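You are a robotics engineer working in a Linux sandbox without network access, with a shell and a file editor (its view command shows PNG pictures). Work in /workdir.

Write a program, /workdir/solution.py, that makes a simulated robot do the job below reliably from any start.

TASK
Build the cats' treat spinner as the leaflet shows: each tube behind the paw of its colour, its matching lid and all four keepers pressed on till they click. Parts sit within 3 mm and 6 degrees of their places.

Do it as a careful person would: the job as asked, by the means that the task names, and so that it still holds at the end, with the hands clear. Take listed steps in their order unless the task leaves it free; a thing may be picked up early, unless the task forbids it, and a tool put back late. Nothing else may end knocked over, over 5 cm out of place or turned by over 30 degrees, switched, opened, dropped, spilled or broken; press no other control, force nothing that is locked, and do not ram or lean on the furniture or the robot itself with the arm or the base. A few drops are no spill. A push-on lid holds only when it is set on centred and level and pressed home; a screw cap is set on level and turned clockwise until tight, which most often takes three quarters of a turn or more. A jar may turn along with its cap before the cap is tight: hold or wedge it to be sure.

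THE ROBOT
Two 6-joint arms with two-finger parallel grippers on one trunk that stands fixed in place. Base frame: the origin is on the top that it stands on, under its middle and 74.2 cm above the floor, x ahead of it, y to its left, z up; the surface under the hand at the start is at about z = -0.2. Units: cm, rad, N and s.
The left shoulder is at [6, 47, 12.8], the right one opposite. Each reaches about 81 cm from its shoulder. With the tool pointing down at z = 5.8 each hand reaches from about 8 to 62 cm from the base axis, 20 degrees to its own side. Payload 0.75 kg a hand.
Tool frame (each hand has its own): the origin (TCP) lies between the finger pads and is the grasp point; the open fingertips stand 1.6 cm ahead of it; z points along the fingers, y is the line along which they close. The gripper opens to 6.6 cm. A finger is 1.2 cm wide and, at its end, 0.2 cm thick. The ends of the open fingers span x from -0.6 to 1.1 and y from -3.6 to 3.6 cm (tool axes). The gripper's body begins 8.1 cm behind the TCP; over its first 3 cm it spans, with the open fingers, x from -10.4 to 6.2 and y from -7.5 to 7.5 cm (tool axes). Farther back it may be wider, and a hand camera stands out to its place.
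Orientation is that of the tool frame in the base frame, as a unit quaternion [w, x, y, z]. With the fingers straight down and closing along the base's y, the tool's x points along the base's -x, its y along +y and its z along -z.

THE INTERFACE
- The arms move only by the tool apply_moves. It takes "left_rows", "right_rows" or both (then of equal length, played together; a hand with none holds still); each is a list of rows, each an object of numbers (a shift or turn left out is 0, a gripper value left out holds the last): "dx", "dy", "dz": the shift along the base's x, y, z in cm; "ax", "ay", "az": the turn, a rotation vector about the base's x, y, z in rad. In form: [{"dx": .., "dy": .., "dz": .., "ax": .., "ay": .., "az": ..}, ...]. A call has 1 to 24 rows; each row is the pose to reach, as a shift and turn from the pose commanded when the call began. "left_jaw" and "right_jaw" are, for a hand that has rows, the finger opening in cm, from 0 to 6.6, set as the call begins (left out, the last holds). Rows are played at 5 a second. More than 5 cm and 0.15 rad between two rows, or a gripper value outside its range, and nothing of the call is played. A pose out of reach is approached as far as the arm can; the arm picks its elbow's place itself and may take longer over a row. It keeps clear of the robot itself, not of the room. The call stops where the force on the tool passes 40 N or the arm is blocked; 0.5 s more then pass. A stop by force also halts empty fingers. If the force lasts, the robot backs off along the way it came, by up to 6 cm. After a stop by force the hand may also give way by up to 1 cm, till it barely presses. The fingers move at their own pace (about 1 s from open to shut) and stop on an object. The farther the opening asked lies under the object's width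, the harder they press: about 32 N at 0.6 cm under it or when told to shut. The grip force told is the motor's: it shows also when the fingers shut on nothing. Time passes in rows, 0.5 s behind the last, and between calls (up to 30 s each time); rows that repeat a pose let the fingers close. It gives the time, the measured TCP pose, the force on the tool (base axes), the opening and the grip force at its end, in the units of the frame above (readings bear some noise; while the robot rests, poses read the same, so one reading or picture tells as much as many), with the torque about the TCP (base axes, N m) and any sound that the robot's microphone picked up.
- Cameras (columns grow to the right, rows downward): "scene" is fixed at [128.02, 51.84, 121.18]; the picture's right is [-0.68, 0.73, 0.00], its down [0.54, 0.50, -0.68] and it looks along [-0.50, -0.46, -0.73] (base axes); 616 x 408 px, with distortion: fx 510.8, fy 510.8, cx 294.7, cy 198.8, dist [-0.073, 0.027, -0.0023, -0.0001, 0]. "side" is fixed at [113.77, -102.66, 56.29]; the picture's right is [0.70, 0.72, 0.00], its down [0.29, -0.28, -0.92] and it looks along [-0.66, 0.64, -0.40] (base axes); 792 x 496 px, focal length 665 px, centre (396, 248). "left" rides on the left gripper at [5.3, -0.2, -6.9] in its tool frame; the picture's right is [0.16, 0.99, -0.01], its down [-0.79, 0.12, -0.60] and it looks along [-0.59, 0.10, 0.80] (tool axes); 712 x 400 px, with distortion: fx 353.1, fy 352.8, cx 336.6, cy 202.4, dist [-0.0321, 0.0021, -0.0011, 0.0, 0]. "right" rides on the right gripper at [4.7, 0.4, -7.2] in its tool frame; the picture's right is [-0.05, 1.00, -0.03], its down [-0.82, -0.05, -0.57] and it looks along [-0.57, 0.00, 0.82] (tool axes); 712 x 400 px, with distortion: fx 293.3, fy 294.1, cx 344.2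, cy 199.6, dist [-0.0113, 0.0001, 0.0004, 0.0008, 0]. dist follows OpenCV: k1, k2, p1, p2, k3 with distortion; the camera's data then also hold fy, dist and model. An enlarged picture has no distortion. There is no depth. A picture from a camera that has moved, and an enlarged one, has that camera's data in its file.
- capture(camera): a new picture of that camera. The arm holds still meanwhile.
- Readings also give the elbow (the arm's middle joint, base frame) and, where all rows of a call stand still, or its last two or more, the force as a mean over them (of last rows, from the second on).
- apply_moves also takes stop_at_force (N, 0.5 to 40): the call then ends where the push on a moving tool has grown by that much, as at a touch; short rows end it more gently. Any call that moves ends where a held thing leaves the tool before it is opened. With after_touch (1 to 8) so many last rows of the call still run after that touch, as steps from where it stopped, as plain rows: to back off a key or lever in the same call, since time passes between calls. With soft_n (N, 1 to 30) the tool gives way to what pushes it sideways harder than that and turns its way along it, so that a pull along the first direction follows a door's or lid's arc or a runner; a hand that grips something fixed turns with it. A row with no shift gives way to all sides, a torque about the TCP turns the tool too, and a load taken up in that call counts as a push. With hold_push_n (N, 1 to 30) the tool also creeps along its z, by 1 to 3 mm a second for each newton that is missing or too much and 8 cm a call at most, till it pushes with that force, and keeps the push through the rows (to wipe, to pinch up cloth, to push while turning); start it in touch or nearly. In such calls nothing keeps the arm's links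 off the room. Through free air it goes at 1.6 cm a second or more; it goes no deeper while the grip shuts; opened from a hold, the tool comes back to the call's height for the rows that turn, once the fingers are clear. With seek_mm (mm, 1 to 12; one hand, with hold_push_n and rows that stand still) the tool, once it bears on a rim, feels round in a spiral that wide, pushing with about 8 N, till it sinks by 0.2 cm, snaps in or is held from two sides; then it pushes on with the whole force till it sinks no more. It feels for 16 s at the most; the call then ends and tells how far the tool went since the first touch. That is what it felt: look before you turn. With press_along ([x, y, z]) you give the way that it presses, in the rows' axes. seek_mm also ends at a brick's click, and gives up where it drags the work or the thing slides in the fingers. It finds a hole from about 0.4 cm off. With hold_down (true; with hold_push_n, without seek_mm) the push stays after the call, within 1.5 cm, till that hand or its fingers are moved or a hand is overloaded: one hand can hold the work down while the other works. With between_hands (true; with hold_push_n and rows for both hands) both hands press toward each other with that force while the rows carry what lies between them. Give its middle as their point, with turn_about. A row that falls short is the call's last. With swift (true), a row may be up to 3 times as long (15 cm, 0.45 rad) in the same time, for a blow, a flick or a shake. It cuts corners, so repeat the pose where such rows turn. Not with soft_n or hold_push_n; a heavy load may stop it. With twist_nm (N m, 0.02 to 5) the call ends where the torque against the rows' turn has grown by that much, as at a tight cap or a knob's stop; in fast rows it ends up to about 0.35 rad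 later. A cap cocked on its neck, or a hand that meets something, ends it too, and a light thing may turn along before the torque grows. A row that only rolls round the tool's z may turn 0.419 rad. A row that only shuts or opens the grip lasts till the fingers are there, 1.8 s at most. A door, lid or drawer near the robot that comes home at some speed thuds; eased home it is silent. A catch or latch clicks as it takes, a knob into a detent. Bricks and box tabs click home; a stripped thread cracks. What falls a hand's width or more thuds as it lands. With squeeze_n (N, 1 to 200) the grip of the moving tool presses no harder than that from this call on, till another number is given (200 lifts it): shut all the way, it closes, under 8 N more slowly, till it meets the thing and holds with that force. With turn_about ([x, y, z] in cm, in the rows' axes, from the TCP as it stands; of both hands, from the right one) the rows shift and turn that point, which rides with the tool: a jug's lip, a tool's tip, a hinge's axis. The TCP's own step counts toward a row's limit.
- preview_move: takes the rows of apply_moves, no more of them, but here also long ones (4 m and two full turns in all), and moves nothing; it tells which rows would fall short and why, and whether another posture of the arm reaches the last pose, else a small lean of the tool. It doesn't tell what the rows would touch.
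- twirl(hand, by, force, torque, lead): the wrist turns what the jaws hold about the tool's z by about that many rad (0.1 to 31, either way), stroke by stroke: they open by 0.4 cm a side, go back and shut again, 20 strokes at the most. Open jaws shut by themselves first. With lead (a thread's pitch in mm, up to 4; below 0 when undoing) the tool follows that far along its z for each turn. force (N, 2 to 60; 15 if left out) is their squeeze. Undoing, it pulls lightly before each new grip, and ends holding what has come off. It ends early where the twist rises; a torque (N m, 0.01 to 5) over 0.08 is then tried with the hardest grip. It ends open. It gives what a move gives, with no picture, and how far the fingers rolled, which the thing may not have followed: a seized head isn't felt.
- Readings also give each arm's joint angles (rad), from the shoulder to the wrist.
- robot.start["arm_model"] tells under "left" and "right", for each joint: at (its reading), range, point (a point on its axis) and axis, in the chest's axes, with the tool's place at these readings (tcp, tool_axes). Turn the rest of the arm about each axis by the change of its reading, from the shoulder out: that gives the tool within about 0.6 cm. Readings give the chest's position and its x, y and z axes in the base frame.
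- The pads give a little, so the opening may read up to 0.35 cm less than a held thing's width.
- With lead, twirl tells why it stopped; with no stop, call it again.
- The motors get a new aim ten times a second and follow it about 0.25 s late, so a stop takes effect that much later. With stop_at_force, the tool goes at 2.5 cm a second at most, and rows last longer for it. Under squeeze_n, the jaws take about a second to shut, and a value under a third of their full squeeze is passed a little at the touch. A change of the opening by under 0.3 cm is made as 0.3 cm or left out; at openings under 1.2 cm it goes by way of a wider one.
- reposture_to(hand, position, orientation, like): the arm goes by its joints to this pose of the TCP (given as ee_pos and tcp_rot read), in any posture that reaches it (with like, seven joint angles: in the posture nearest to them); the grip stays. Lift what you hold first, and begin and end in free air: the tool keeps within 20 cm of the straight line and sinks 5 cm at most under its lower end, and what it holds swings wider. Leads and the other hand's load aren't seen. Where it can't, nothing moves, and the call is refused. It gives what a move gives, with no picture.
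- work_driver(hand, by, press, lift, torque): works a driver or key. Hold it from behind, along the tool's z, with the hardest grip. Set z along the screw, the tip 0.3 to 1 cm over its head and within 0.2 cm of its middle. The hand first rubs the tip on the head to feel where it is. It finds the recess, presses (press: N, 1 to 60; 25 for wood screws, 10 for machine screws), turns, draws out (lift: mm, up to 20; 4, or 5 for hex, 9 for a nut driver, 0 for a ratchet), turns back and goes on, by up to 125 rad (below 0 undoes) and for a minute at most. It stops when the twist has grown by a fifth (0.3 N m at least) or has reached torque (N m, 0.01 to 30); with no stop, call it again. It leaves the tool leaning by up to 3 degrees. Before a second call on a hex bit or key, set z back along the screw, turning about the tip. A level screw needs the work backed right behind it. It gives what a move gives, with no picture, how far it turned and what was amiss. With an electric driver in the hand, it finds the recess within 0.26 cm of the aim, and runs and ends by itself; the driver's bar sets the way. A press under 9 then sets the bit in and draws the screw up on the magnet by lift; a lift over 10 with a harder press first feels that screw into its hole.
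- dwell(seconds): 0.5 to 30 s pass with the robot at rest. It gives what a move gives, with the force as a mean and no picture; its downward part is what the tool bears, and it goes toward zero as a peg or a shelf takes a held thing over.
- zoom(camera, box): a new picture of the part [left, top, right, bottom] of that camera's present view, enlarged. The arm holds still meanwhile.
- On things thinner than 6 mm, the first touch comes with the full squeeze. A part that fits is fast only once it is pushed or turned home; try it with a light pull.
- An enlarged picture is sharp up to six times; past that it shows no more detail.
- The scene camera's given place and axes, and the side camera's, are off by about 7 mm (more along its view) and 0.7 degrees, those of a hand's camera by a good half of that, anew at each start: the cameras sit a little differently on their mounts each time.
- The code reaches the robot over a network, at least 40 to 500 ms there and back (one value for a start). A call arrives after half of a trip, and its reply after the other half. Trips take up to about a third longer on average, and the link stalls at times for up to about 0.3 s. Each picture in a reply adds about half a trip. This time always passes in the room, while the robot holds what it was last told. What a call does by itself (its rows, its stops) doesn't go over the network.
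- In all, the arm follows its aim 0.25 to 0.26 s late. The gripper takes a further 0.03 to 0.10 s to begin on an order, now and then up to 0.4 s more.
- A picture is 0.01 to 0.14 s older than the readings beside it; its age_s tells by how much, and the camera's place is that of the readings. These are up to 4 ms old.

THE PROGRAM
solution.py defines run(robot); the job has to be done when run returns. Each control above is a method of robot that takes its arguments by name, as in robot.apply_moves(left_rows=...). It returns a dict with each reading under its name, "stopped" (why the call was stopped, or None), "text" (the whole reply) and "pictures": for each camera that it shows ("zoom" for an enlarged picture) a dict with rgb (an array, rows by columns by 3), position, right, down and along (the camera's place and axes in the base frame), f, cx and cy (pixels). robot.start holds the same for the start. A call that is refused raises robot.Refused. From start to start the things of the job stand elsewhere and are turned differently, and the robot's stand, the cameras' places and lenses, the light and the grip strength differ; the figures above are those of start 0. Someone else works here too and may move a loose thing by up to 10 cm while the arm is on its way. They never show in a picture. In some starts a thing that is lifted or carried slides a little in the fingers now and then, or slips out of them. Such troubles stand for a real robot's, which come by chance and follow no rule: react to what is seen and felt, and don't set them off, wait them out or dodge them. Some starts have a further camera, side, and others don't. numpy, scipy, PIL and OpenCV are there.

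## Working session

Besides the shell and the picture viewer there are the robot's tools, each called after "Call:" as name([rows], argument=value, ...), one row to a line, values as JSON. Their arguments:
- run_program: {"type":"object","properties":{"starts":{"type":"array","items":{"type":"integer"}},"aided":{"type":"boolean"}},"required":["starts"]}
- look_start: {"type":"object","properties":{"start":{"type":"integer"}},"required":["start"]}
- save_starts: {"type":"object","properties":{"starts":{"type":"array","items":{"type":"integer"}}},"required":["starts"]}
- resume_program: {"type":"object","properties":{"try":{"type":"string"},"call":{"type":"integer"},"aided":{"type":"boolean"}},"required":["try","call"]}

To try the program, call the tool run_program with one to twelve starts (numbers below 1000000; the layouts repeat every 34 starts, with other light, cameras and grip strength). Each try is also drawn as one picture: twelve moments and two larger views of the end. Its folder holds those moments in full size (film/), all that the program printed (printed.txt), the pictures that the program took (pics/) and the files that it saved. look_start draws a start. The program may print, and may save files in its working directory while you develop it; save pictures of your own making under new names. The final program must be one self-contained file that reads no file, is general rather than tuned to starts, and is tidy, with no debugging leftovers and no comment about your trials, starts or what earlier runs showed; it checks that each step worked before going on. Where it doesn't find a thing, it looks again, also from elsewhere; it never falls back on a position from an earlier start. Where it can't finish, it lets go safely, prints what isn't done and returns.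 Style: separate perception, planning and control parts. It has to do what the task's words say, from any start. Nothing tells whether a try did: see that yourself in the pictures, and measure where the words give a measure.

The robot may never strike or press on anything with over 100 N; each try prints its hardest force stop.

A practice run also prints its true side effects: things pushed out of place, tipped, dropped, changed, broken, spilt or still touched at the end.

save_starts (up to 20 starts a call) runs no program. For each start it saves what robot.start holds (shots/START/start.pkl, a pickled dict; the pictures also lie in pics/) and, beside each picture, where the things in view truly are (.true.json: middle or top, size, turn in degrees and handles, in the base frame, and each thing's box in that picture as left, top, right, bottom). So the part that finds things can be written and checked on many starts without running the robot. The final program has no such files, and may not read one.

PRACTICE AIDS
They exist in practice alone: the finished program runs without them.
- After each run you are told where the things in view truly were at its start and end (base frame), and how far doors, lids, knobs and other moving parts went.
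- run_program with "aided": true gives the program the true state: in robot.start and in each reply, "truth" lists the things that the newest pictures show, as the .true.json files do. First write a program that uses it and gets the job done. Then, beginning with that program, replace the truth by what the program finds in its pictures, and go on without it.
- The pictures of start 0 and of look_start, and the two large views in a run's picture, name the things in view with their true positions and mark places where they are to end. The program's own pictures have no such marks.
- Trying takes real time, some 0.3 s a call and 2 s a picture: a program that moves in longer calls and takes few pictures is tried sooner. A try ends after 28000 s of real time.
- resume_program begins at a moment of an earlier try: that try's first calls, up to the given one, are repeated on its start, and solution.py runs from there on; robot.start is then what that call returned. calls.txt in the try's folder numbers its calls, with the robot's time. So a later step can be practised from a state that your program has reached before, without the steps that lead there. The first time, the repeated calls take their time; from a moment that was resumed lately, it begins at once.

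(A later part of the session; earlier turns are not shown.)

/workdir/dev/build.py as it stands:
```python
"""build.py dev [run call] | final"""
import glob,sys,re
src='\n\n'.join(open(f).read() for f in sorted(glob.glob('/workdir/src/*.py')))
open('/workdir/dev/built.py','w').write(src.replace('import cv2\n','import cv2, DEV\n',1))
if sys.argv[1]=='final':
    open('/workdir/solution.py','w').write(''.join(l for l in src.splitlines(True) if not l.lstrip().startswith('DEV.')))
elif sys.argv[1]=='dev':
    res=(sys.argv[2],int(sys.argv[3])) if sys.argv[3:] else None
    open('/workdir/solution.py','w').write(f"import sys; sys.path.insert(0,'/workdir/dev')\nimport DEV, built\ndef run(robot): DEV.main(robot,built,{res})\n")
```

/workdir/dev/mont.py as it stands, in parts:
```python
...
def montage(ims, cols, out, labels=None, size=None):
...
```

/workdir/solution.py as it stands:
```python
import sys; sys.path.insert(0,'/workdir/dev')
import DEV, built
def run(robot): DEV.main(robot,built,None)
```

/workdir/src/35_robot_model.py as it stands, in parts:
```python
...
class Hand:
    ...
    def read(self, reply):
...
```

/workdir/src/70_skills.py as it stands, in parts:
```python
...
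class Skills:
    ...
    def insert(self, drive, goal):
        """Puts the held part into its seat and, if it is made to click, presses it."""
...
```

Call:
run_program(starts=[6801,6805,6809,6812,6829,6830], aided=true)

```text
start 6801: the program ran to its end; ended at 1061 s after 879 calls; force stops 0; side effects: none; picture: runs/049_start6801/film.png
truly, at the start (base frame, cm): spinner board middle [54.1, 0.6, 0.7], turned 170.0 degrees; slotted upright middle [51.4, -38.8, 6.8], turned -88.0 degrees; slotted upright middle [51.2, -32.0, 6.8], turned -88.0 degrees; slotted upright middle [50.8, -22.5, 6.8], turned -103.0 degrees; slotted upright middle [50.8, -18.4, 6.8], turned -88.0 degrees; treat tube middle [44.1, 25.9, 5.1], turned 12.0 degrees; treat tube middle [49.9, 36.9, 5.1], turned -132.0 degrees; treat tube middle [50.2, 45.5, 5.1], turned 163.0 degrees; black keeper middle [63.6, -38.4, 1.5], turned 92.0 degrees; black keeper middle [63.4, -31.6, 1.5], turned 92.0 degrees; black keeper middle [63.6, -23.1, 1.5], turned -177.0 degrees; black keeper middle [63.0, -18.0, 1.5], turned 92.0 degrees; tube lid middle [58.4, 23.2, 0.5], turned -133.0 degrees; tube lid middle [58.4, 31.5, 0.5], turned 85.0 degrees; tube lid middle [61.2, 43.4, 0.5], turned 145.0 degrees; green shorts middle [36.3, -60.5, 2.9], its own corners (two of the hem, then the upper outer ends) [[32.7, -65.6, -0.1], [43.5, -62.9, -0.1], [45.4, -65.1, 2.3], [32.7, -70.0, 0.2]], the middle of its top edge [44.9, -60.8, 4.3], 20% lying open
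truly, at the end (base frame, cm): spinner board middle [49.5, 3.4, 0.7], turned 139.0 degrees; slotted upright middle [41.2, 10.7, 7.1], turned -41.0 degrees; slotted upright middle [46.8, 5.8, 7.1], turned -41.0 degrees; slotted upright middle [52.4, 0.9, 7.1], turned -41.0 degrees; slotted upright middle [57.9, -4.0, 7.1], turned -41.0 degrees; treat tube middle [55.1, -1.5, 9.7], turned -41.0 degrees; treat tube middle [49.5, 3.3, 9.7], turned 139.0 degrees; treat tube middle [43.9, 8.3, 9.7], turned 139.0 degrees; black keeper middle [46.7, 5.8, 13.8], turned 139.0 degrees; black keeper middle [52.4, 0.9, 13.8], turned 139.0 degrees; black keeper middle [41.2, 10.7, 13.8], turned 138.0 degrees; black keeper middle [57.9, -4.0, 13.8], turned 139.0 degrees; tube lid middle [55.1, -1.6, 14.7], turned 171.0 degrees; tube lid middle [49.5, 3.3, 14.7], turned 33.0 degrees; tube lid middle [44.0, 8.3, 14.7], turned 88.0 degrees; green shorts middle [36.3, -60.5, 2.9], its own corners (two of the hem, then the upper outer ends) [[32.7, -65.6, -0.1], [43.5, -62.9, -0.1], [45.4, -65.1, 2.3], [32.7, -70.0, 0.2]], the middle of its top edge [44.9, -60.8, 4.3], 20% lying open

start 6805: the program ran to its end; ended at 1462 s after 947 calls; force stops 0; side effects: none; picture: runs/049_start6805/film.png
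truly, at the start (base frame, cm): spinner board middle [44.2, -12.7, 0.4], turned 100.0 degrees; slotted upright middle [43.6, -55.0, 6.2], turned -93.0 degrees; slotted upright middle [43.9, -48.5, 6.2], turned -93.0 degrees; slotted upright middle [44.2, -42.0, 6.2], turned -95.0 degrees; slotted upright middle [44.0, -37.9, 6.2], turned -101.0 degrees; treat tube middle [45.0, 31.4, 4.7], turned -121.0 degrees; treat tube middle [47.0, 21.1, 4.7], turned -31.0 degrees; treat tube middle [40.7, 13.2, 4.7], turned 7.0 degrees; black keeper middle [55.2, -55.5, 1.2], turned 87.0 degrees; black keeper middle [54.1, -47.9, 1.2], turned -93.0 degrees; black keeper middle [54.3, -43.0, 1.2], turned -91.0 degrees; black keeper middle [55.8, -38.4, 1.1], turned -105.0 degrees; tube lid middle [57.0, 32.2, 0.3], turned 174.0 degrees; tube lid middle [55.1, 12.2, 0.3], turned -144.0 degrees; tube lid middle [55.3, 19.7, 0.3], turned 101.0 degrees; treat spinner leaflet middle [20.5, -16.7, 11.6], turned 85.0 degrees
truly, at the end (base frame, cm): spinner board middle [44.2, -12.7, 0.4], turned 100.0 degrees; slotted upright middle [42.3, -2.2, 6.5], turned -80.0 degrees; slotted upright middle [43.6, -9.2, 6.5], turned -80.0 degrees; slotted upright middle [46.1, -23.1, 6.5], turned 100.0 degrees; slotted upright middle [44.8, -16.2, 6.5], turned -80.0 degrees; treat tube middle [45.4, -19.7, 9.0], turned -79.0 degrees; treat tube middle [44.1, -12.7, 9.0], turned -80.0 degrees; treat tube middle [43.0, -5.7, 9.0], turned -80.0 degrees; black keeper middle [42.3, -2.2, 13.0], turned -80.0 degrees; black keeper middle [46.1, -23.1, 13.0], turned 101.0 degrees; black keeper middle [44.8, -16.2, 13.0], turned -80.0 degrees; black keeper middle [43.6, -9.2, 13.0], turned -80.0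 degrees; tube lid middle [45.4, -19.7, 13.8], turned 168.0 degrees; tube lid middle [44.1, -12.7, 13.8], turned -73.0 degrees; tube lid middle [43.0, -5.7, 13.8], turned 36.0 degrees; green shorts middle [26.6, -74.3, 2.7], its own corners (two of the hem, then the upper outer ends) [[22.8, -79.2, -0.4], [33.7, -77.0, -0.4], [35.4, -79.2, 2.1], [22.7, -83.4, -0.1]], the middle of its top edge [35.2, -74.9, 4.0], 18% lying open

start 6809: the program ran to its end; ended at 1322 s after 811 calls; force stops 0; side effects: none; picture: runs/049_start6809/film.png
truly, at the start (base frame, cm): spinner board middle [51.7, -13.7, 0.6], turned -149.0 degrees; slotted upright middle [48.7, -51.8, 6.2], turned -77.0 degrees; slotted upright middle [47.3, -45.5, 6.2], turned -76.0 degrees; slotted upright middle [45.9, -39.3, 6.2], turned -77.0 degrees; slotted upright middle [44.5, -33.1, 6.2], turned -77.0 degrees; treat tube middle [47.6, 20.6, 4.7], turned 54.0 degrees; treat tube middle [46.4, 31.4, 4.7], turned -163.0 degrees; treat tube middle [43.8, 13.5, 4.7], turned 112.0 degrees; black keeper middle [58.6, -52.0, 1.2], turned 78.0 degrees; black keeper middle [58.5, -43.1, 1.3], turned 103.0 degrees; black keeper middle [57.1, -36.8, 1.3], turned 90.0 degrees; black keeper middle [55.7, -30.6, 1.3], turned 103.0 degrees; tube lid middle [61.5, 31.9, 0.4], turned -26.0 degrees; tube lid middle [59.1, 22.2, 0.4], turned -10.0 degrees; tube lid middle [58.3, 9.3, 0.4], turned -108.0 degrees; treat spinner leaflet middle [20.9, -7.0, 11.6], turned 78.0 degrees
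truly, at the end (base frame, cm): spinner board middle [39.1, -9.0, 0.6], turned -95.0 degrees; slotted upright middle [38.1, -19.4, 6.5], turned 85.0 degrees; slotted upright middle [38.8, -12.5, 6.5], turned 85.0 degrees; slotted upright middle [39.4, -5.5, 6.5], turned 85.0 degrees; slotted upright middle [40.0, 1.4, 6.5], turned 85.0 degrees; treat tube middle [39.7, -2.1, 9.0], turned 84.0 degrees; treat tube middle [39.0, -9.0, 9.0], turned 85.0 degrees; treat tube middle [38.5, -15.9, 9.0], turned 85.0 degrees; black keeper middle [38.8, -12.5, 12.9], turned 85.0 degrees; black keeper middle [40.0, 1.4, 12.9], turned -95.0 degrees; black keeper middle [39.4, -5.5, 12.9], turned 86.0 degrees; black keeper middle [38.1, -19.4, 12.9], turned 85.0 degrees; tube lid middle [39.7, -2.1, 13.7], turned -78.0 degrees; tube lid middle [39.0, -9.0, 13.7], turned -35.0 degrees; tube lid middle [38.5, -15.9, 13.7], turned -95.0 degrees; green shorts middle [28.6, -72.8, 2.9], its own corners (two of the hem, then the upper outer ends) [[24.6, -77.6, -0.2], [35.6, -75.7, -0.2], [37.3, -78.0, 2.2], [24.3, -81.9, 0.1]], the middle of its top edge [37.2, -73.7, 4.2], 19% lying open

start 6812: the program ran to its end; ended at 1237 s after 903 calls; force stops 0; side effects: none; picture: runs/049_start6812/film.png
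truly, at the start (base frame, cm): spinner board middle [52.4, -0.6, 0.5], turned 91.0 degrees; slotted upright middle [49.2, -43.5, 6.1], turned -82.0 degrees; slotted upright middle [49.9, -32.7, 6.1], turned -78.0 degrees; slotted upright middle [47.7, -28.9, 6.1], turned 101.0 degrees; slotted upright middle [46.8, -22.7, 6.1], turned -82.0 degrees; treat tube middle [46.5, 29.8, 4.6], turned -50.0 degrees; treat tube middle [43.3, 41.1, 4.6], turned 170.0 degrees; treat tube middle [44.0, 19.8, 4.6], turned 94.0 degrees; black keeper middle [60.6, -39.9, 1.2], turned 98.0 degrees; black keeper middle [59.8, -33.6, 1.2], turned 98.0 degrees; black keeper middle [60.0, -25.8, 1.2], turned -43.0 degrees; black keeper middle [58.0, -21.1, 1.2], turned 98.0 degrees; tube lid middle [59.8, 19.2, 0.3], turned -138.0 degrees; tube lid middle [59.5, 38.1, 0.3], turned -155.0 degrees; tube lid middle [59.9, 28.8, 0.3], turned -44.0 degrees; green shorts middle [33.0, -62.1, 2.8], its own corners (two of the hem, then the upper outer ends) [[29.3, -67.1, -0.3], [40.1, -64.6, -0.3], [42.0, -66.8, 2.2], [29.2, -71.4, 0.0]], the middle of its top edge [41.6, -62.5, 4.1], 19% lying open
truly, at the end (base frame, cm): spinner board middle [38.6, -2.2, 0.5], turned 93.0 degrees; slotted upright middle [38.0, 8.2, 6.4], turned -87.0 degrees; slotted upright middle [38.3, 1.3, 6.4], turned -87.0 degrees; slotted upright middle [38.8, -5.6, 6.4], turned 93.0 degrees; slotted upright middle [39.2, -12.6, 6.4], turned -87.0 degrees; treat tube middle [39.0, -9.1, 8.9], turned -87.0 degrees; treat tube middle [38.6, -2.2, 8.9], turned 94.0 degrees; treat tube middle [38.2, 4.7, 8.9], turned 93.0 degrees; black keeper middle [38.8, -5.6, 12.7], turned -86.0 degrees; black keeper middle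 [38.3, 1.3, 12.7], turned 94.0 degrees; black keeper middle [39.2, -12.6, 12.7], turned -87.0 degrees; black keeper middle [38.0, 8.1, 12.7], turned 93.0 degrees; tube lid middle [39.0, -9.1, 13.5], turned 132.0 degrees; tube lid middle [38.6, -2.2, 13.5], turned 132.0 degrees; tube lid middle [38.2, 4.7, 13.5], turned -100.0 degrees; green shorts middle [33.0, -62.1, 2.8], its own corners (two of the hem, then the upper outer ends) [[29.3, -67.1, -0.3], [40.1, -64.6, -0.3], [42.0, -66.8, 2.2], [29.2, -71.4, 0.0]], the middle of its top edge [41.6, -62.5, 4.1], 19% lying open

start 6829: the program ran to its end; ended at 1094 s after 827 calls; force stops 0; side effects: none; picture: runs/049_start6829/film.png
truly, at the start (base frame, cm): spinner board middle [48.9, -12.2, 0.6], turned 104.0 degrees; slotted upright middle [41.5, -54.9, 6.5], turned -90.0 degrees; slotted upright middle [41.6, -48.3, 6.5], turned -90.0 degrees; slotted upright middle [41.6, -41.7, 6.5], turned -90.0 degrees; slotted upright middle [41.6, -35.1, 6.5], turned -90.0 degrees; treat tube middle [41.9, 18.8, 4.9], turned -26.0 degrees; treat tube middle [45.0, 11.9, 4.9], turned -84.0 degrees; treat tube middle [38.1, 29.5, 4.9], turned -59.0 degrees; black keeper middle [53.4, -55.0, 1.4], turned 90.0 degrees; black keeper middle [53.5, -48.3, 1.4], turned 90.0 degrees; black keeper middle [53.5, -41.7, 1.4], turned -90.0 degrees; black keeper middle [53.5, -35.1, 1.4], turned -90.0 degrees; tube lid middle [53.7, 23.3, 0.4], turned 159.0 degrees; tube lid middle [54.0, 15.9, 0.4], turned -8.0 degrees; tube lid middle [50.8, 31.5, 0.4], turned -93.0 degrees; treat spinner leaflet middle [17.2, -14.8, 12.4], turned 91.0 degrees
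truly, at the end (base frame, cm): spinner board middle [37.2, -12.6, 0.6], turned 95.0 degrees; slotted upright middle [36.3, -1.8, 6.8], turned -85.0 degrees; slotted upright middle [36.9, -9.0, 6.8], turned -86.0 degrees; slotted upright middle [37.5, -16.2, 6.8], turned -85.0 degrees; slotted upright middle [38.1, -23.4, 6.8], turned -86.0 degrees; treat tube middle [37.9, -19.8, 9.4], turned -85.0 degrees; treat tube middle [37.2, -12.6, 9.4], turned -85.0 degrees; treat tube middle [36.6, -5.4, 9.4], turned -85.0 degrees; black keeper middle [37.5, -16.2, 13.4], turned -85.0 degrees; black keeper middle [36.3, -1.8, 13.4], turned -85.0 degrees; black keeper middle [38.1, -23.4, 13.4], turned -86.0 degrees; black keeper middle [36.9, -9.0, 13.4], turned -85.0 degrees; tube lid middle [37.9, -19.8, 14.2], turned -88.0 degrees; tube lid middle [37.2, -12.6, 14.2], turned 2.0 degrees; tube lid middle [36.6, -5.4, 14.2], turned -120.0 degrees; green shorts middle [25.4, -74.2, 2.8], its own corners (two of the hem, then the upper outer ends) [[21.5, -79.1, -0.2], [32.5, -77.0, -0.2], [34.2, -79.2, 2.2], [21.3, -83.4, 0.1]], the middle of its top edge [34.0, -74.9, 4.2], 19% lying open

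start 6830: the program ran to its end; ended at 1191 s after 832 calls; force stops 0; side effects: none; picture: runs/049_start6830/film.png
truly, at the start (base frame, cm): spinner board middle [47.1, -8.3, 1.0], turned 92.0 degrees; slotted upright middle [49.4, -50.3, 7.0], turned -82.0 degrees; slotted upright middle [48.4, -43.7, 7.0], turned -82.0 degrees; slotted upright middle [47.4, -37.0, 7.0], turned -82.0 degrees; slotted upright middle [46.5, -30.4, 7.0], turned -82.0 degrees; treat tube middle [41.7, 21.5, 5.4], turned 69.0 degrees; treat tube middle [42.2, 11.7, 5.4], turned -55.0 degrees; treat tube middle [40.4, 28.4, 5.4], turned -162.0 degrees; black keeper middle [61.3, -48.6, 1.8], turned -94.0 degrees; black keeper middle [60.3, -42.0, 1.8], turned 98.0 degrees; black keeper middle [59.4, -35.3, 1.8], turned 98.0 degrees; black keeper middle [58.4, -28.7, 1.8], turned 98.0 degrees; tube lid middle [54.5, 20.1, 0.9], turned 101.0 degrees; tube lid middle [52.8, 28.0, 0.9], turned 59.0 degrees; tube lid middle [52.7, 12.9, 0.9], turned 40.0 degrees; treat spinner leaflet middle [18.5, -8.2, 12.6], turned 102.0 degrees
truly, at the end (base frame, cm): spinner board middle [43.2, -8.0, 1.0], turned 89.0 degrees; slotted upright middle [43.4, 3.0, 7.3], turned -91.0 degrees; slotted upright middle [43.3, -4.3, 7.3], turned -91.0 degrees; slotted upright middle [43.1, -11.7, 7.3], turned -91.0 degrees; slotted upright middle [43.0, -19.0, 7.3], turned -91.0 degrees; treat tube middle [43.1, -15.3, 9.9], turned 89.0 degrees; treat tube middle [43.2, -8.0, 9.9], turned -91.0 degrees; treat tube middle [43.3, -0.7, 9.9], turned 88.0 degrees; black keeper middle [43.0, -19.0, 14.0], turned -91.0 degrees; black keeper middle [43.1, -11.7, 14.0], turned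 -91.0 degrees; black keeper middle [43.3, -4.3, 14.0], turned 88.0 degrees; black keeper middle [43.4, 3.0, 14.0], turned 88.0 degrees; tube lid middle [43.1, -15.3, 14.8], turned 128.0 degrees; tube lid middle [43.2, -8.0, 14.8], turned 58.0 degrees; tube lid middle [43.3, -0.7, 14.8], turned -20.0 degrees; green shorts middle [34.0, -71.0, 3.3], its own corners (two of the hem, then the upper outer ends) [[30.6, -76.3, 0.1], [41.3, -73.1, 0.2], [43.2, -75.2, 2.6], [30.8, -80.0, 0.2]], the middle of its top edge [42.6, -70.9, 4.5], 19% lying open
```

```bash
cd /workdir/dev; ./sum 049; grep -h "BOARD" ../runs/049*/log.txt
```

```text
049_start6801 s=1.05 bL24 bL12 uR42 uR42 uR42 uR42 tL42 tL33 tL12 kR50p14 kR42!W67 <469:.0 stopped in row 1 (right hand): the held thing left the tool; the co> 
   [c464 l67] Trouble: the keeper has slipped out of the fingers.
   [c469 l67] GONE keeper [63.42 -22.74 1.77] .17
   [c481 l67] FOUND keeper [63.47 -21.72 1.43] 41.42 [.68 .13] TRUE err [-.12 .29 -.09] tilt 41 foot,top [-.76 4.15]
   [c481 l68] FOUND keeper [52.18 .81 14.33] 13.62 [.45 .14] TRUE err [-.15 .17 -.02] tilt 0 foot,top [12.27 15.2]
   [c481 l69] FOUND keeper [52.27 .74 14.22] .7 [.59 .09] TRUE err [-.02 .07 -.14] tilt 0 foot,top [12.27 15.2]
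  p14 kR42!W74p14 kR90> kR50p18 lL42!W97!B97!W100p18 lL33!W107!B107p18 lL12p9 END calls 879 real 1941 cpu 223 MB 563
049_start6805 
   [c0 l0] WEED upright [44.93 -48.07 -.1] .31 85.47
   [c0 l0] WEED upright [46.15 -40.9 .02] .36 71.62
   s=1.01 tL24> tR24 lL24> lR24 lL24> lR24 uR24 uR24 uR24 uR0 
   [c381 l59] Trouble: the upright is not seen where it should be.
   [c398 l59] FOUND upright [44.89 -42.01 -.13] 1.18 [.65 .58] TRUE err [.06 -.06 -.12] tilt 0 foot,top [.49 13.5]
   uR24!B66 tL42 tL50!W79 tR0 kR42p14 kR24p18 kR12p14 kR0 
   [c724 l112] Trouble: the keeper is not seen where it should be.
   [c741 l112] FOUND keeper [53.11 -47.51 1.26] 40.98 [.85 .29] TRUE err [.18 .13 -.05] tilt 41 foot,top [-.69 4.24]
   kR33p14 lL33p14 lR24p18 lR0p9 END calls 947 real 2458 cpu 271 MB 623
049_start6809 s=.99 bR0 lL24> lR12 uR24!W19 uR12 uR0 uR0 tL24 tL42 tL42> tR42 kR24p14 kR12p14 kR0p14 kR0p14 lL24p9 lL42!W113p9 lR12p9 END calls 811 real 2191 cpu 198 MB 585
049_start6812 s=.98 ['keeper'] 
   [c44 l1] FOUND keeper [59.77 -25.69 1.41] 3.69 [.75 .24] TRUE err [-.18 .1 -.03] tilt 3 foot,top [.4 3.64]
   bL24 bL0 uR42 uR24 uR12 uR0 tL12 tL24 tL42 kR42p14 kR24p18 kR12p18 
   [c585 l80] FOUND keeper [61.31 -24.36 1.12] 41.17 [.73 .25] TRUE err [-.12 -.06 -.] tilt 41 foot,top [-.71 4.25]
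   kR50>!W84 kR0p18 lL12!W100!B100p18 lL24p14 lL42!W115!W117p14 END calls 903 real 2132 cpu 243 MB 570
049_start6829 s=1.03 bR33 lL24> lR33 uR42 uR24 uR0 uR0 tL33 tL42 tL0> tR33 kR33p18 kR24p14 kR0p14 kR0p18 lL33!W106p9 lL42!W113!W114p14 lR0!W121p18 END calls 827 real 2005 cpu 209 MB 603
049_start6830 
   [c0 l0] WEED upright [48.47 -43.21 .31] .28 14.8
   s=1.04 bR12 
   [c46 l3] Trouble: the board is not seen where it should be.
   [c55 l3] follow board [5.59 .13 -. . -. -.06] .82
   bR12 lL24> lR24 uR42 uR24 uR0 uR0 tL33 tL42 tL12> tR12!W73 kR42p14 kR24p14 kR12!W90p18 kR0p14 lL33p18 lL42!W111p18 lR24p18 END calls 832 real 2049 cpu 211 MB 622
  BOARD trail [-0.43 -0.32 -1.23]
  BOARD off goal [0.67 0.69 3.14]
  BOARD trail [-0.78 -0.71 -1.88]
  BOARD off goal [0.75 0.53 1.25]
  BOARD trail [-0.59  0.69  0.72]
  BOARD off goal [-0.57  0.24 -0.48]
  BOARD trail [-1.16 -0.9  -1.68]
  BOARD off goal [ 0.14 -0.04  1.05]
  BOARD trail [-0.47 -0.47 -1.15]
  BOARD off goal [-0.49  0.01  0.75]
  BOARD trail [-0.74  0.61  1.  ]
  BOARD off goal [ 0.3  -0.44 -0.71]
  BOARD trail [-0.93  0.79  1.61]
  BOARD off goal [ 0.25 -0.14 -1.16]
```

```bash
cd /workdir; ls runs/049_start6801 runs/049_start6801/film; python3 -c "
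import cv2,glob
for f in sorted(glob.glob('runs/049_start6801/film/*'))[-3:]+['runs/049_start6801/film.png']: print(f,cv2.imread(f).shape)"; ls runs/049_start6801/pics | sort -n | tail -12; du -sh runs; df -h . | tail -1; cat dev/mont.py
```

```text
runs/049_start6801:
calls.txt
ckpt
film
film.png
log.txt
look
pics
printed.txt
rec
solution.py

runs/049_start6801/film:
00_0s.png
01_38s.png
02_77s.png
03_127s.png
04_181s.png
05_262s.png
06_366s.png
07_505s.png
08_693s.png
09_812s.png
10_953s.png
11_1061s.png
runs/049_start6801/film/09_812s.png (400, 640, 3)
runs/049_start6801/film/10_953s.png (400, 640, 3)
runs/049_start6801/film/11_1061s.png (400, 640, 3)
runs/049_start6801/film.png (1000, 1280, 3)
930_zoom.json
930_zoom.png
931_zoom.json
931_zoom.png
932_zoom.json
932_zoom.png
933_zoom.json
933_zoom.png
934_zoom.json
934_zoom.png
935_zoom.json
935_zoom.png
18G	runs
/dev/vda        252G   20G   63G  24% /
import sys, numpy as np
from PIL import Image, ImageDraw
def montage(ims, cols, out, labels=None, size=None):
    ims=[Image.open(i).convert('RGB') if isinstance(i,str) else (Image.fromarray(i) if isinstance(i,np.ndarray) else i) for i in ims]
    if size: ims=[i.resize((size,int(i.height*size/i.width)),Image.LANCZOS) for i in ims]
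    w=max(i.width for i in ims); h=max(i.height for i in ims)
    rows=(len(ims)+cols-1)//cols
    M=Image.new('RGB',(w*cols,h*rows))
    d=ImageDraw.Draw(M)
    for k,i in enumerate(ims):
        M.paste(i,((k%cols)*w,(k//cols)*h))
        if labels:
            x,y=(k%cols)*w,(k//cols)*h
            d.rectangle([x,y,x+6*len(str(labels[k]))+6,y+13],fill=(0,0,0)); d.text((x+3,y+1),str(labels[k]),fill=(255,255,0))
    M.save(out)
if __name__=='__main__':
    out=sys.argv[1]; cols=int(sys.argv[2]); size=int(sys.argv[3]) or None
    fs=sys.argv[4:]
    montage(fs,cols,out,[f[-34:] for f in fs],size)
```

View /workdir/runs/049_start6801/film.png

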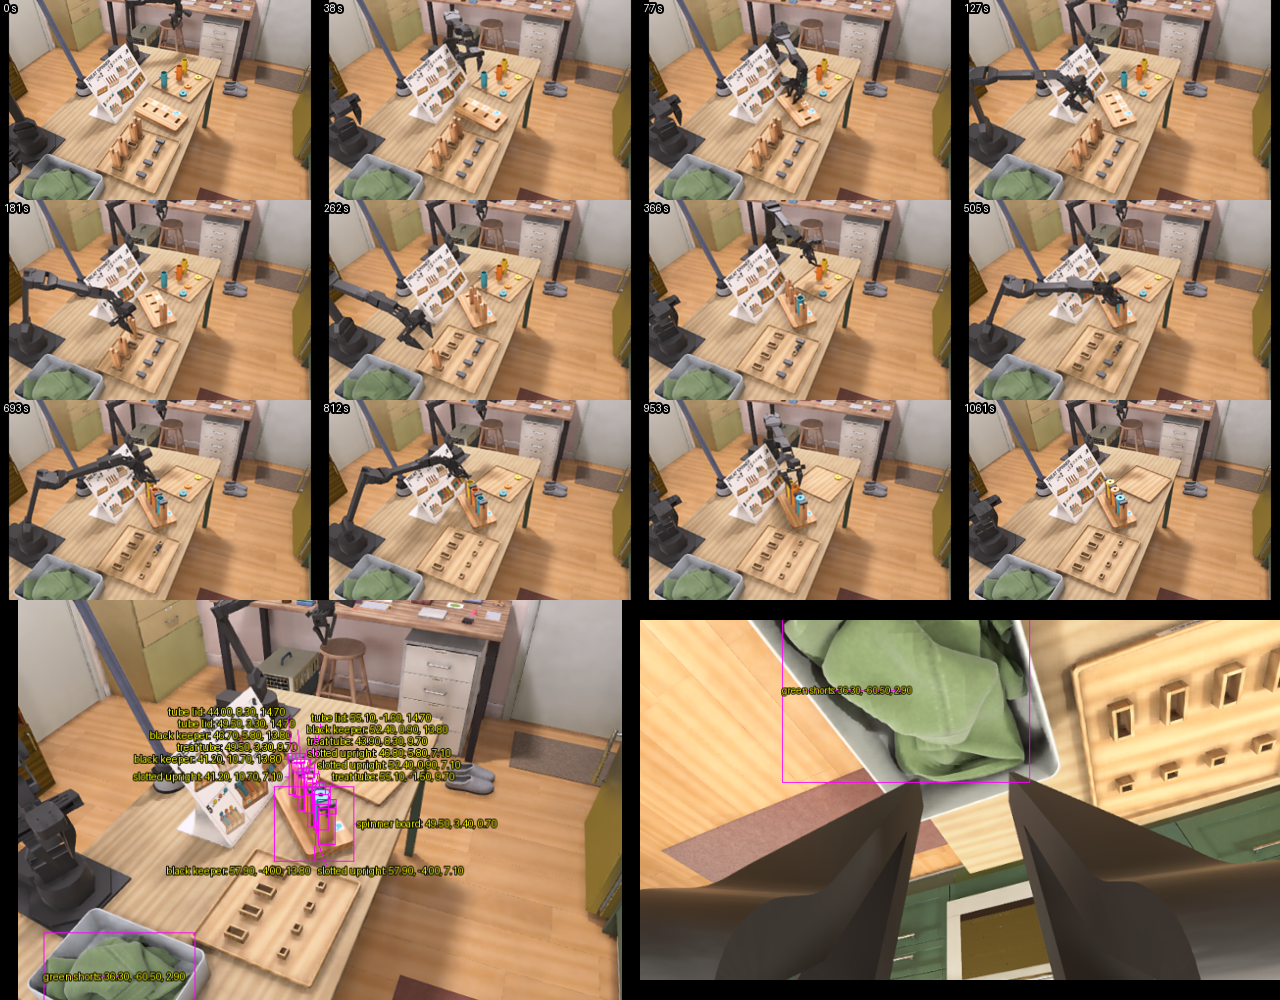

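```bash
cd /workdir; cat runs/049_start6801/pics/930_zoom.json; echo; tail -12 runs/049_start6801/calls.txt | cut -c1-160; cat > dev/ends <<'EOF'
#!/usr/bin/env python3
"""ends RUN : the program's last zooms of the board, one pair for each start"""
import sys,glob,os,json,numpy as np
sys.path.insert(0,'/workdir/dev')
from mont import montage
from PIL import Image
ims,labels=[],[]
for d in sorted(sum((glob.glob(f'/workdir/runs/{r}*') for r in sys.argv[1:]),[])):
    fs=sorted(glob.glob(d+'/pics/*_zoom.png'),key=lambda f:int(os.path.basename(f).split('_')[0]))
    calls=[l for l in open(d+'/calls.txt') if l.strip()]
    n=0
    while 'zoom' not in calls[-1]: calls.pop()
    while 'zoom' in calls[-1]: calls.pop(); n+=1
    for f in fs[-n:][:2]:
        im=Image.open(f).convert('RGB'); w,h=im.size; ims.append(im.crop((int(w/2-h*.45),int(h*.02),int(w/2+h*.45),int(h*.92)))); labels.append(d.split('/')[-1])
montage(ims,4,'/workdir/view/ends.png',labels,380)
EOF
chmod +x dev/ends; dev/ends 049
```

```text
{"position": [97.03, -84.15, 94.8], "right": [0.9058, 0.4236, 0.0], "down": [0.2819, -0.6028, -0.7465], "along": [-0.3162, 0.6762, -0.6654], "f": 1599.8, "cx": 379.4, "cy": 180.2, "age_s": 0.027}
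868 1049.6 s zoom
869 1049.7 s zoom
870 1052.8 s dwell
871 1056.8 s apply_moves
872 1058.4 s dwell
873 1059.8 s apply_moves
874 1059.9 s zoom
875 1060.1 s zoom
876 1060.3 s zoom
877 1060.4 s zoom
878 1060.6 s zoom
879 1060.8 s zoom
```

View /workdir/view/ends.png

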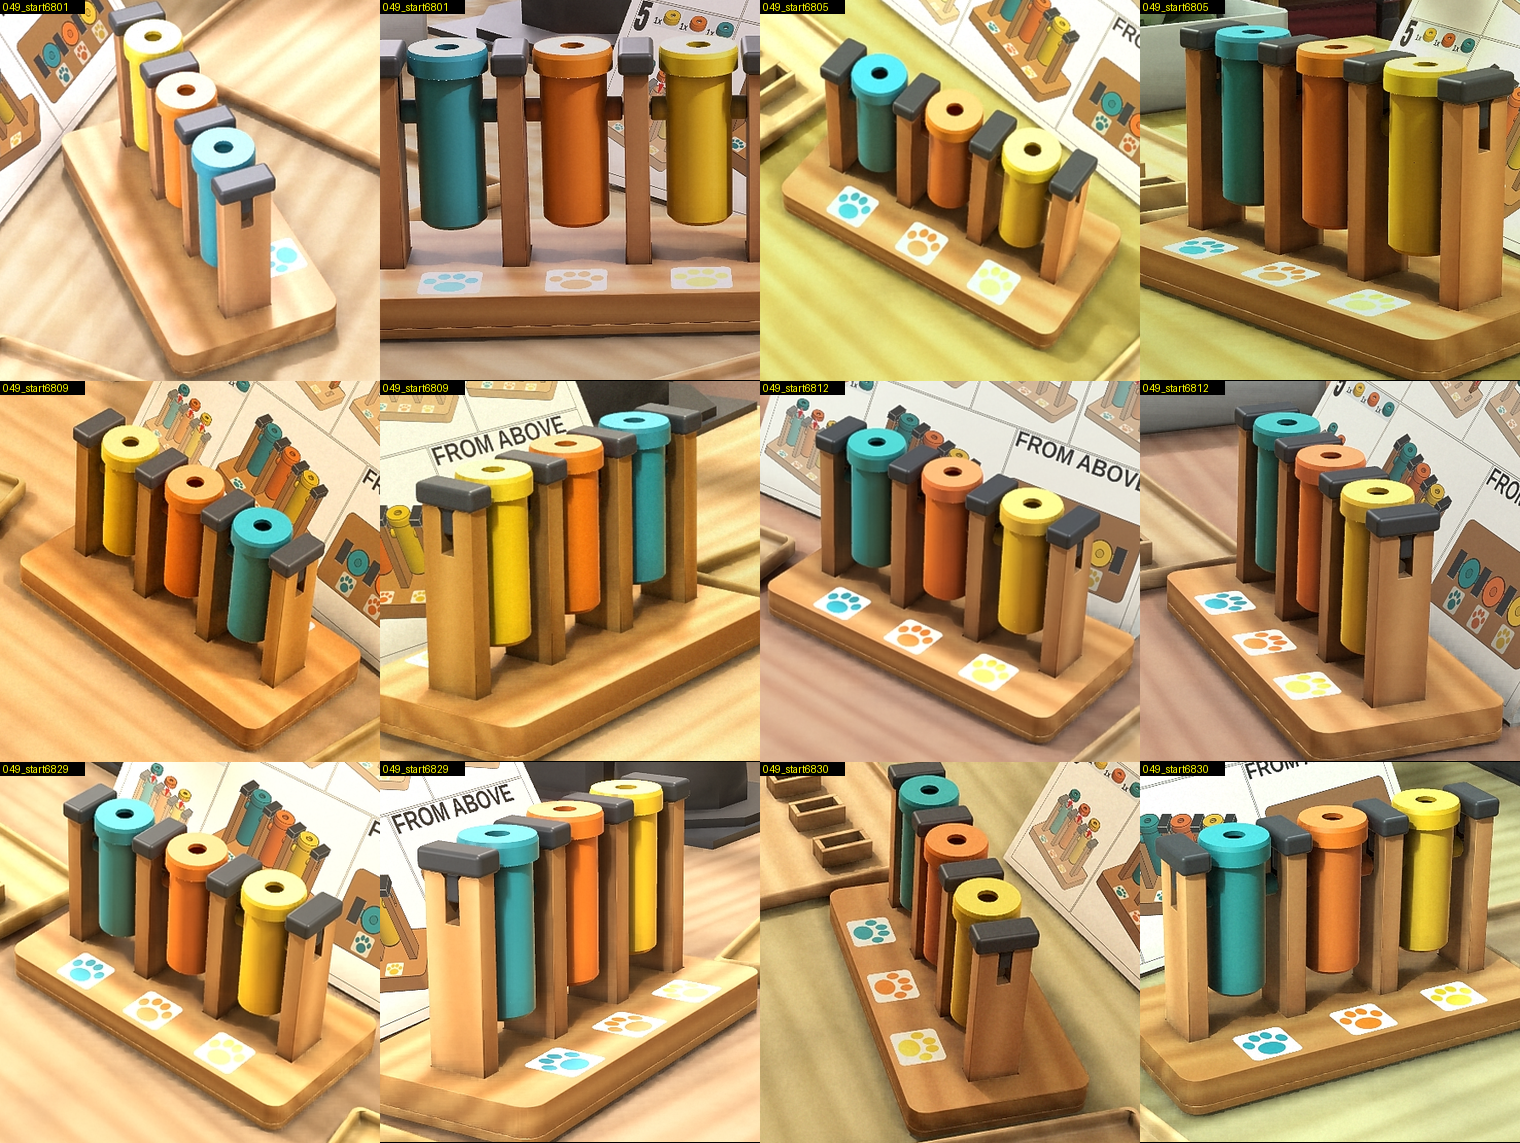

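```bash
cd /workdir/dev; python3 build.py final; cd ..; wc -l solution.py; grep -n "DEV" solution.py; python3 -c "import solution"; python3 - <<'EOF'
import ast,re,collections
s=open('/workdir/solution.py').read(); t=ast.parse(s)
names=collections.Counter(re.findall(r'[A-Za-z_]\w*',s))
for n in ast.walk(t):
    if isinstance(n,(ast.FunctionDef,ast.ClassDef)) and names[n.name]<2: print('unused def',n.name)
    if isinstance(n,ast.Name) and isinstance(n.ctx,ast.Store) and names[n.id]<2: print('unused name',n.id,n.lineno)
    if isinstance(n,ast.Attribute) and isinstance(n.ctx,ast.Store) and names[n.attr]<2: print('unused attr',n.attr,n.lineno)
for f in ast.walk(t):
    if isinstance(f,ast.FunctionDef):
        loads={n.id for n in ast.walk(f) if isinstance(n,ast.Name) and isinstance(n.ctx,ast.Load)}
        stores={n.id for n in ast.walk(f) if isinstance(n,ast.Name) and isinstance(n.ctx,ast.Store)}|{a.arg for a in f.args.args}
        u=stores-loads-{'_','self'}
        if u: print(f.name,u)
EOF
```

```text
2796 solution.py
unused def __len__
sweep {'score'}
```

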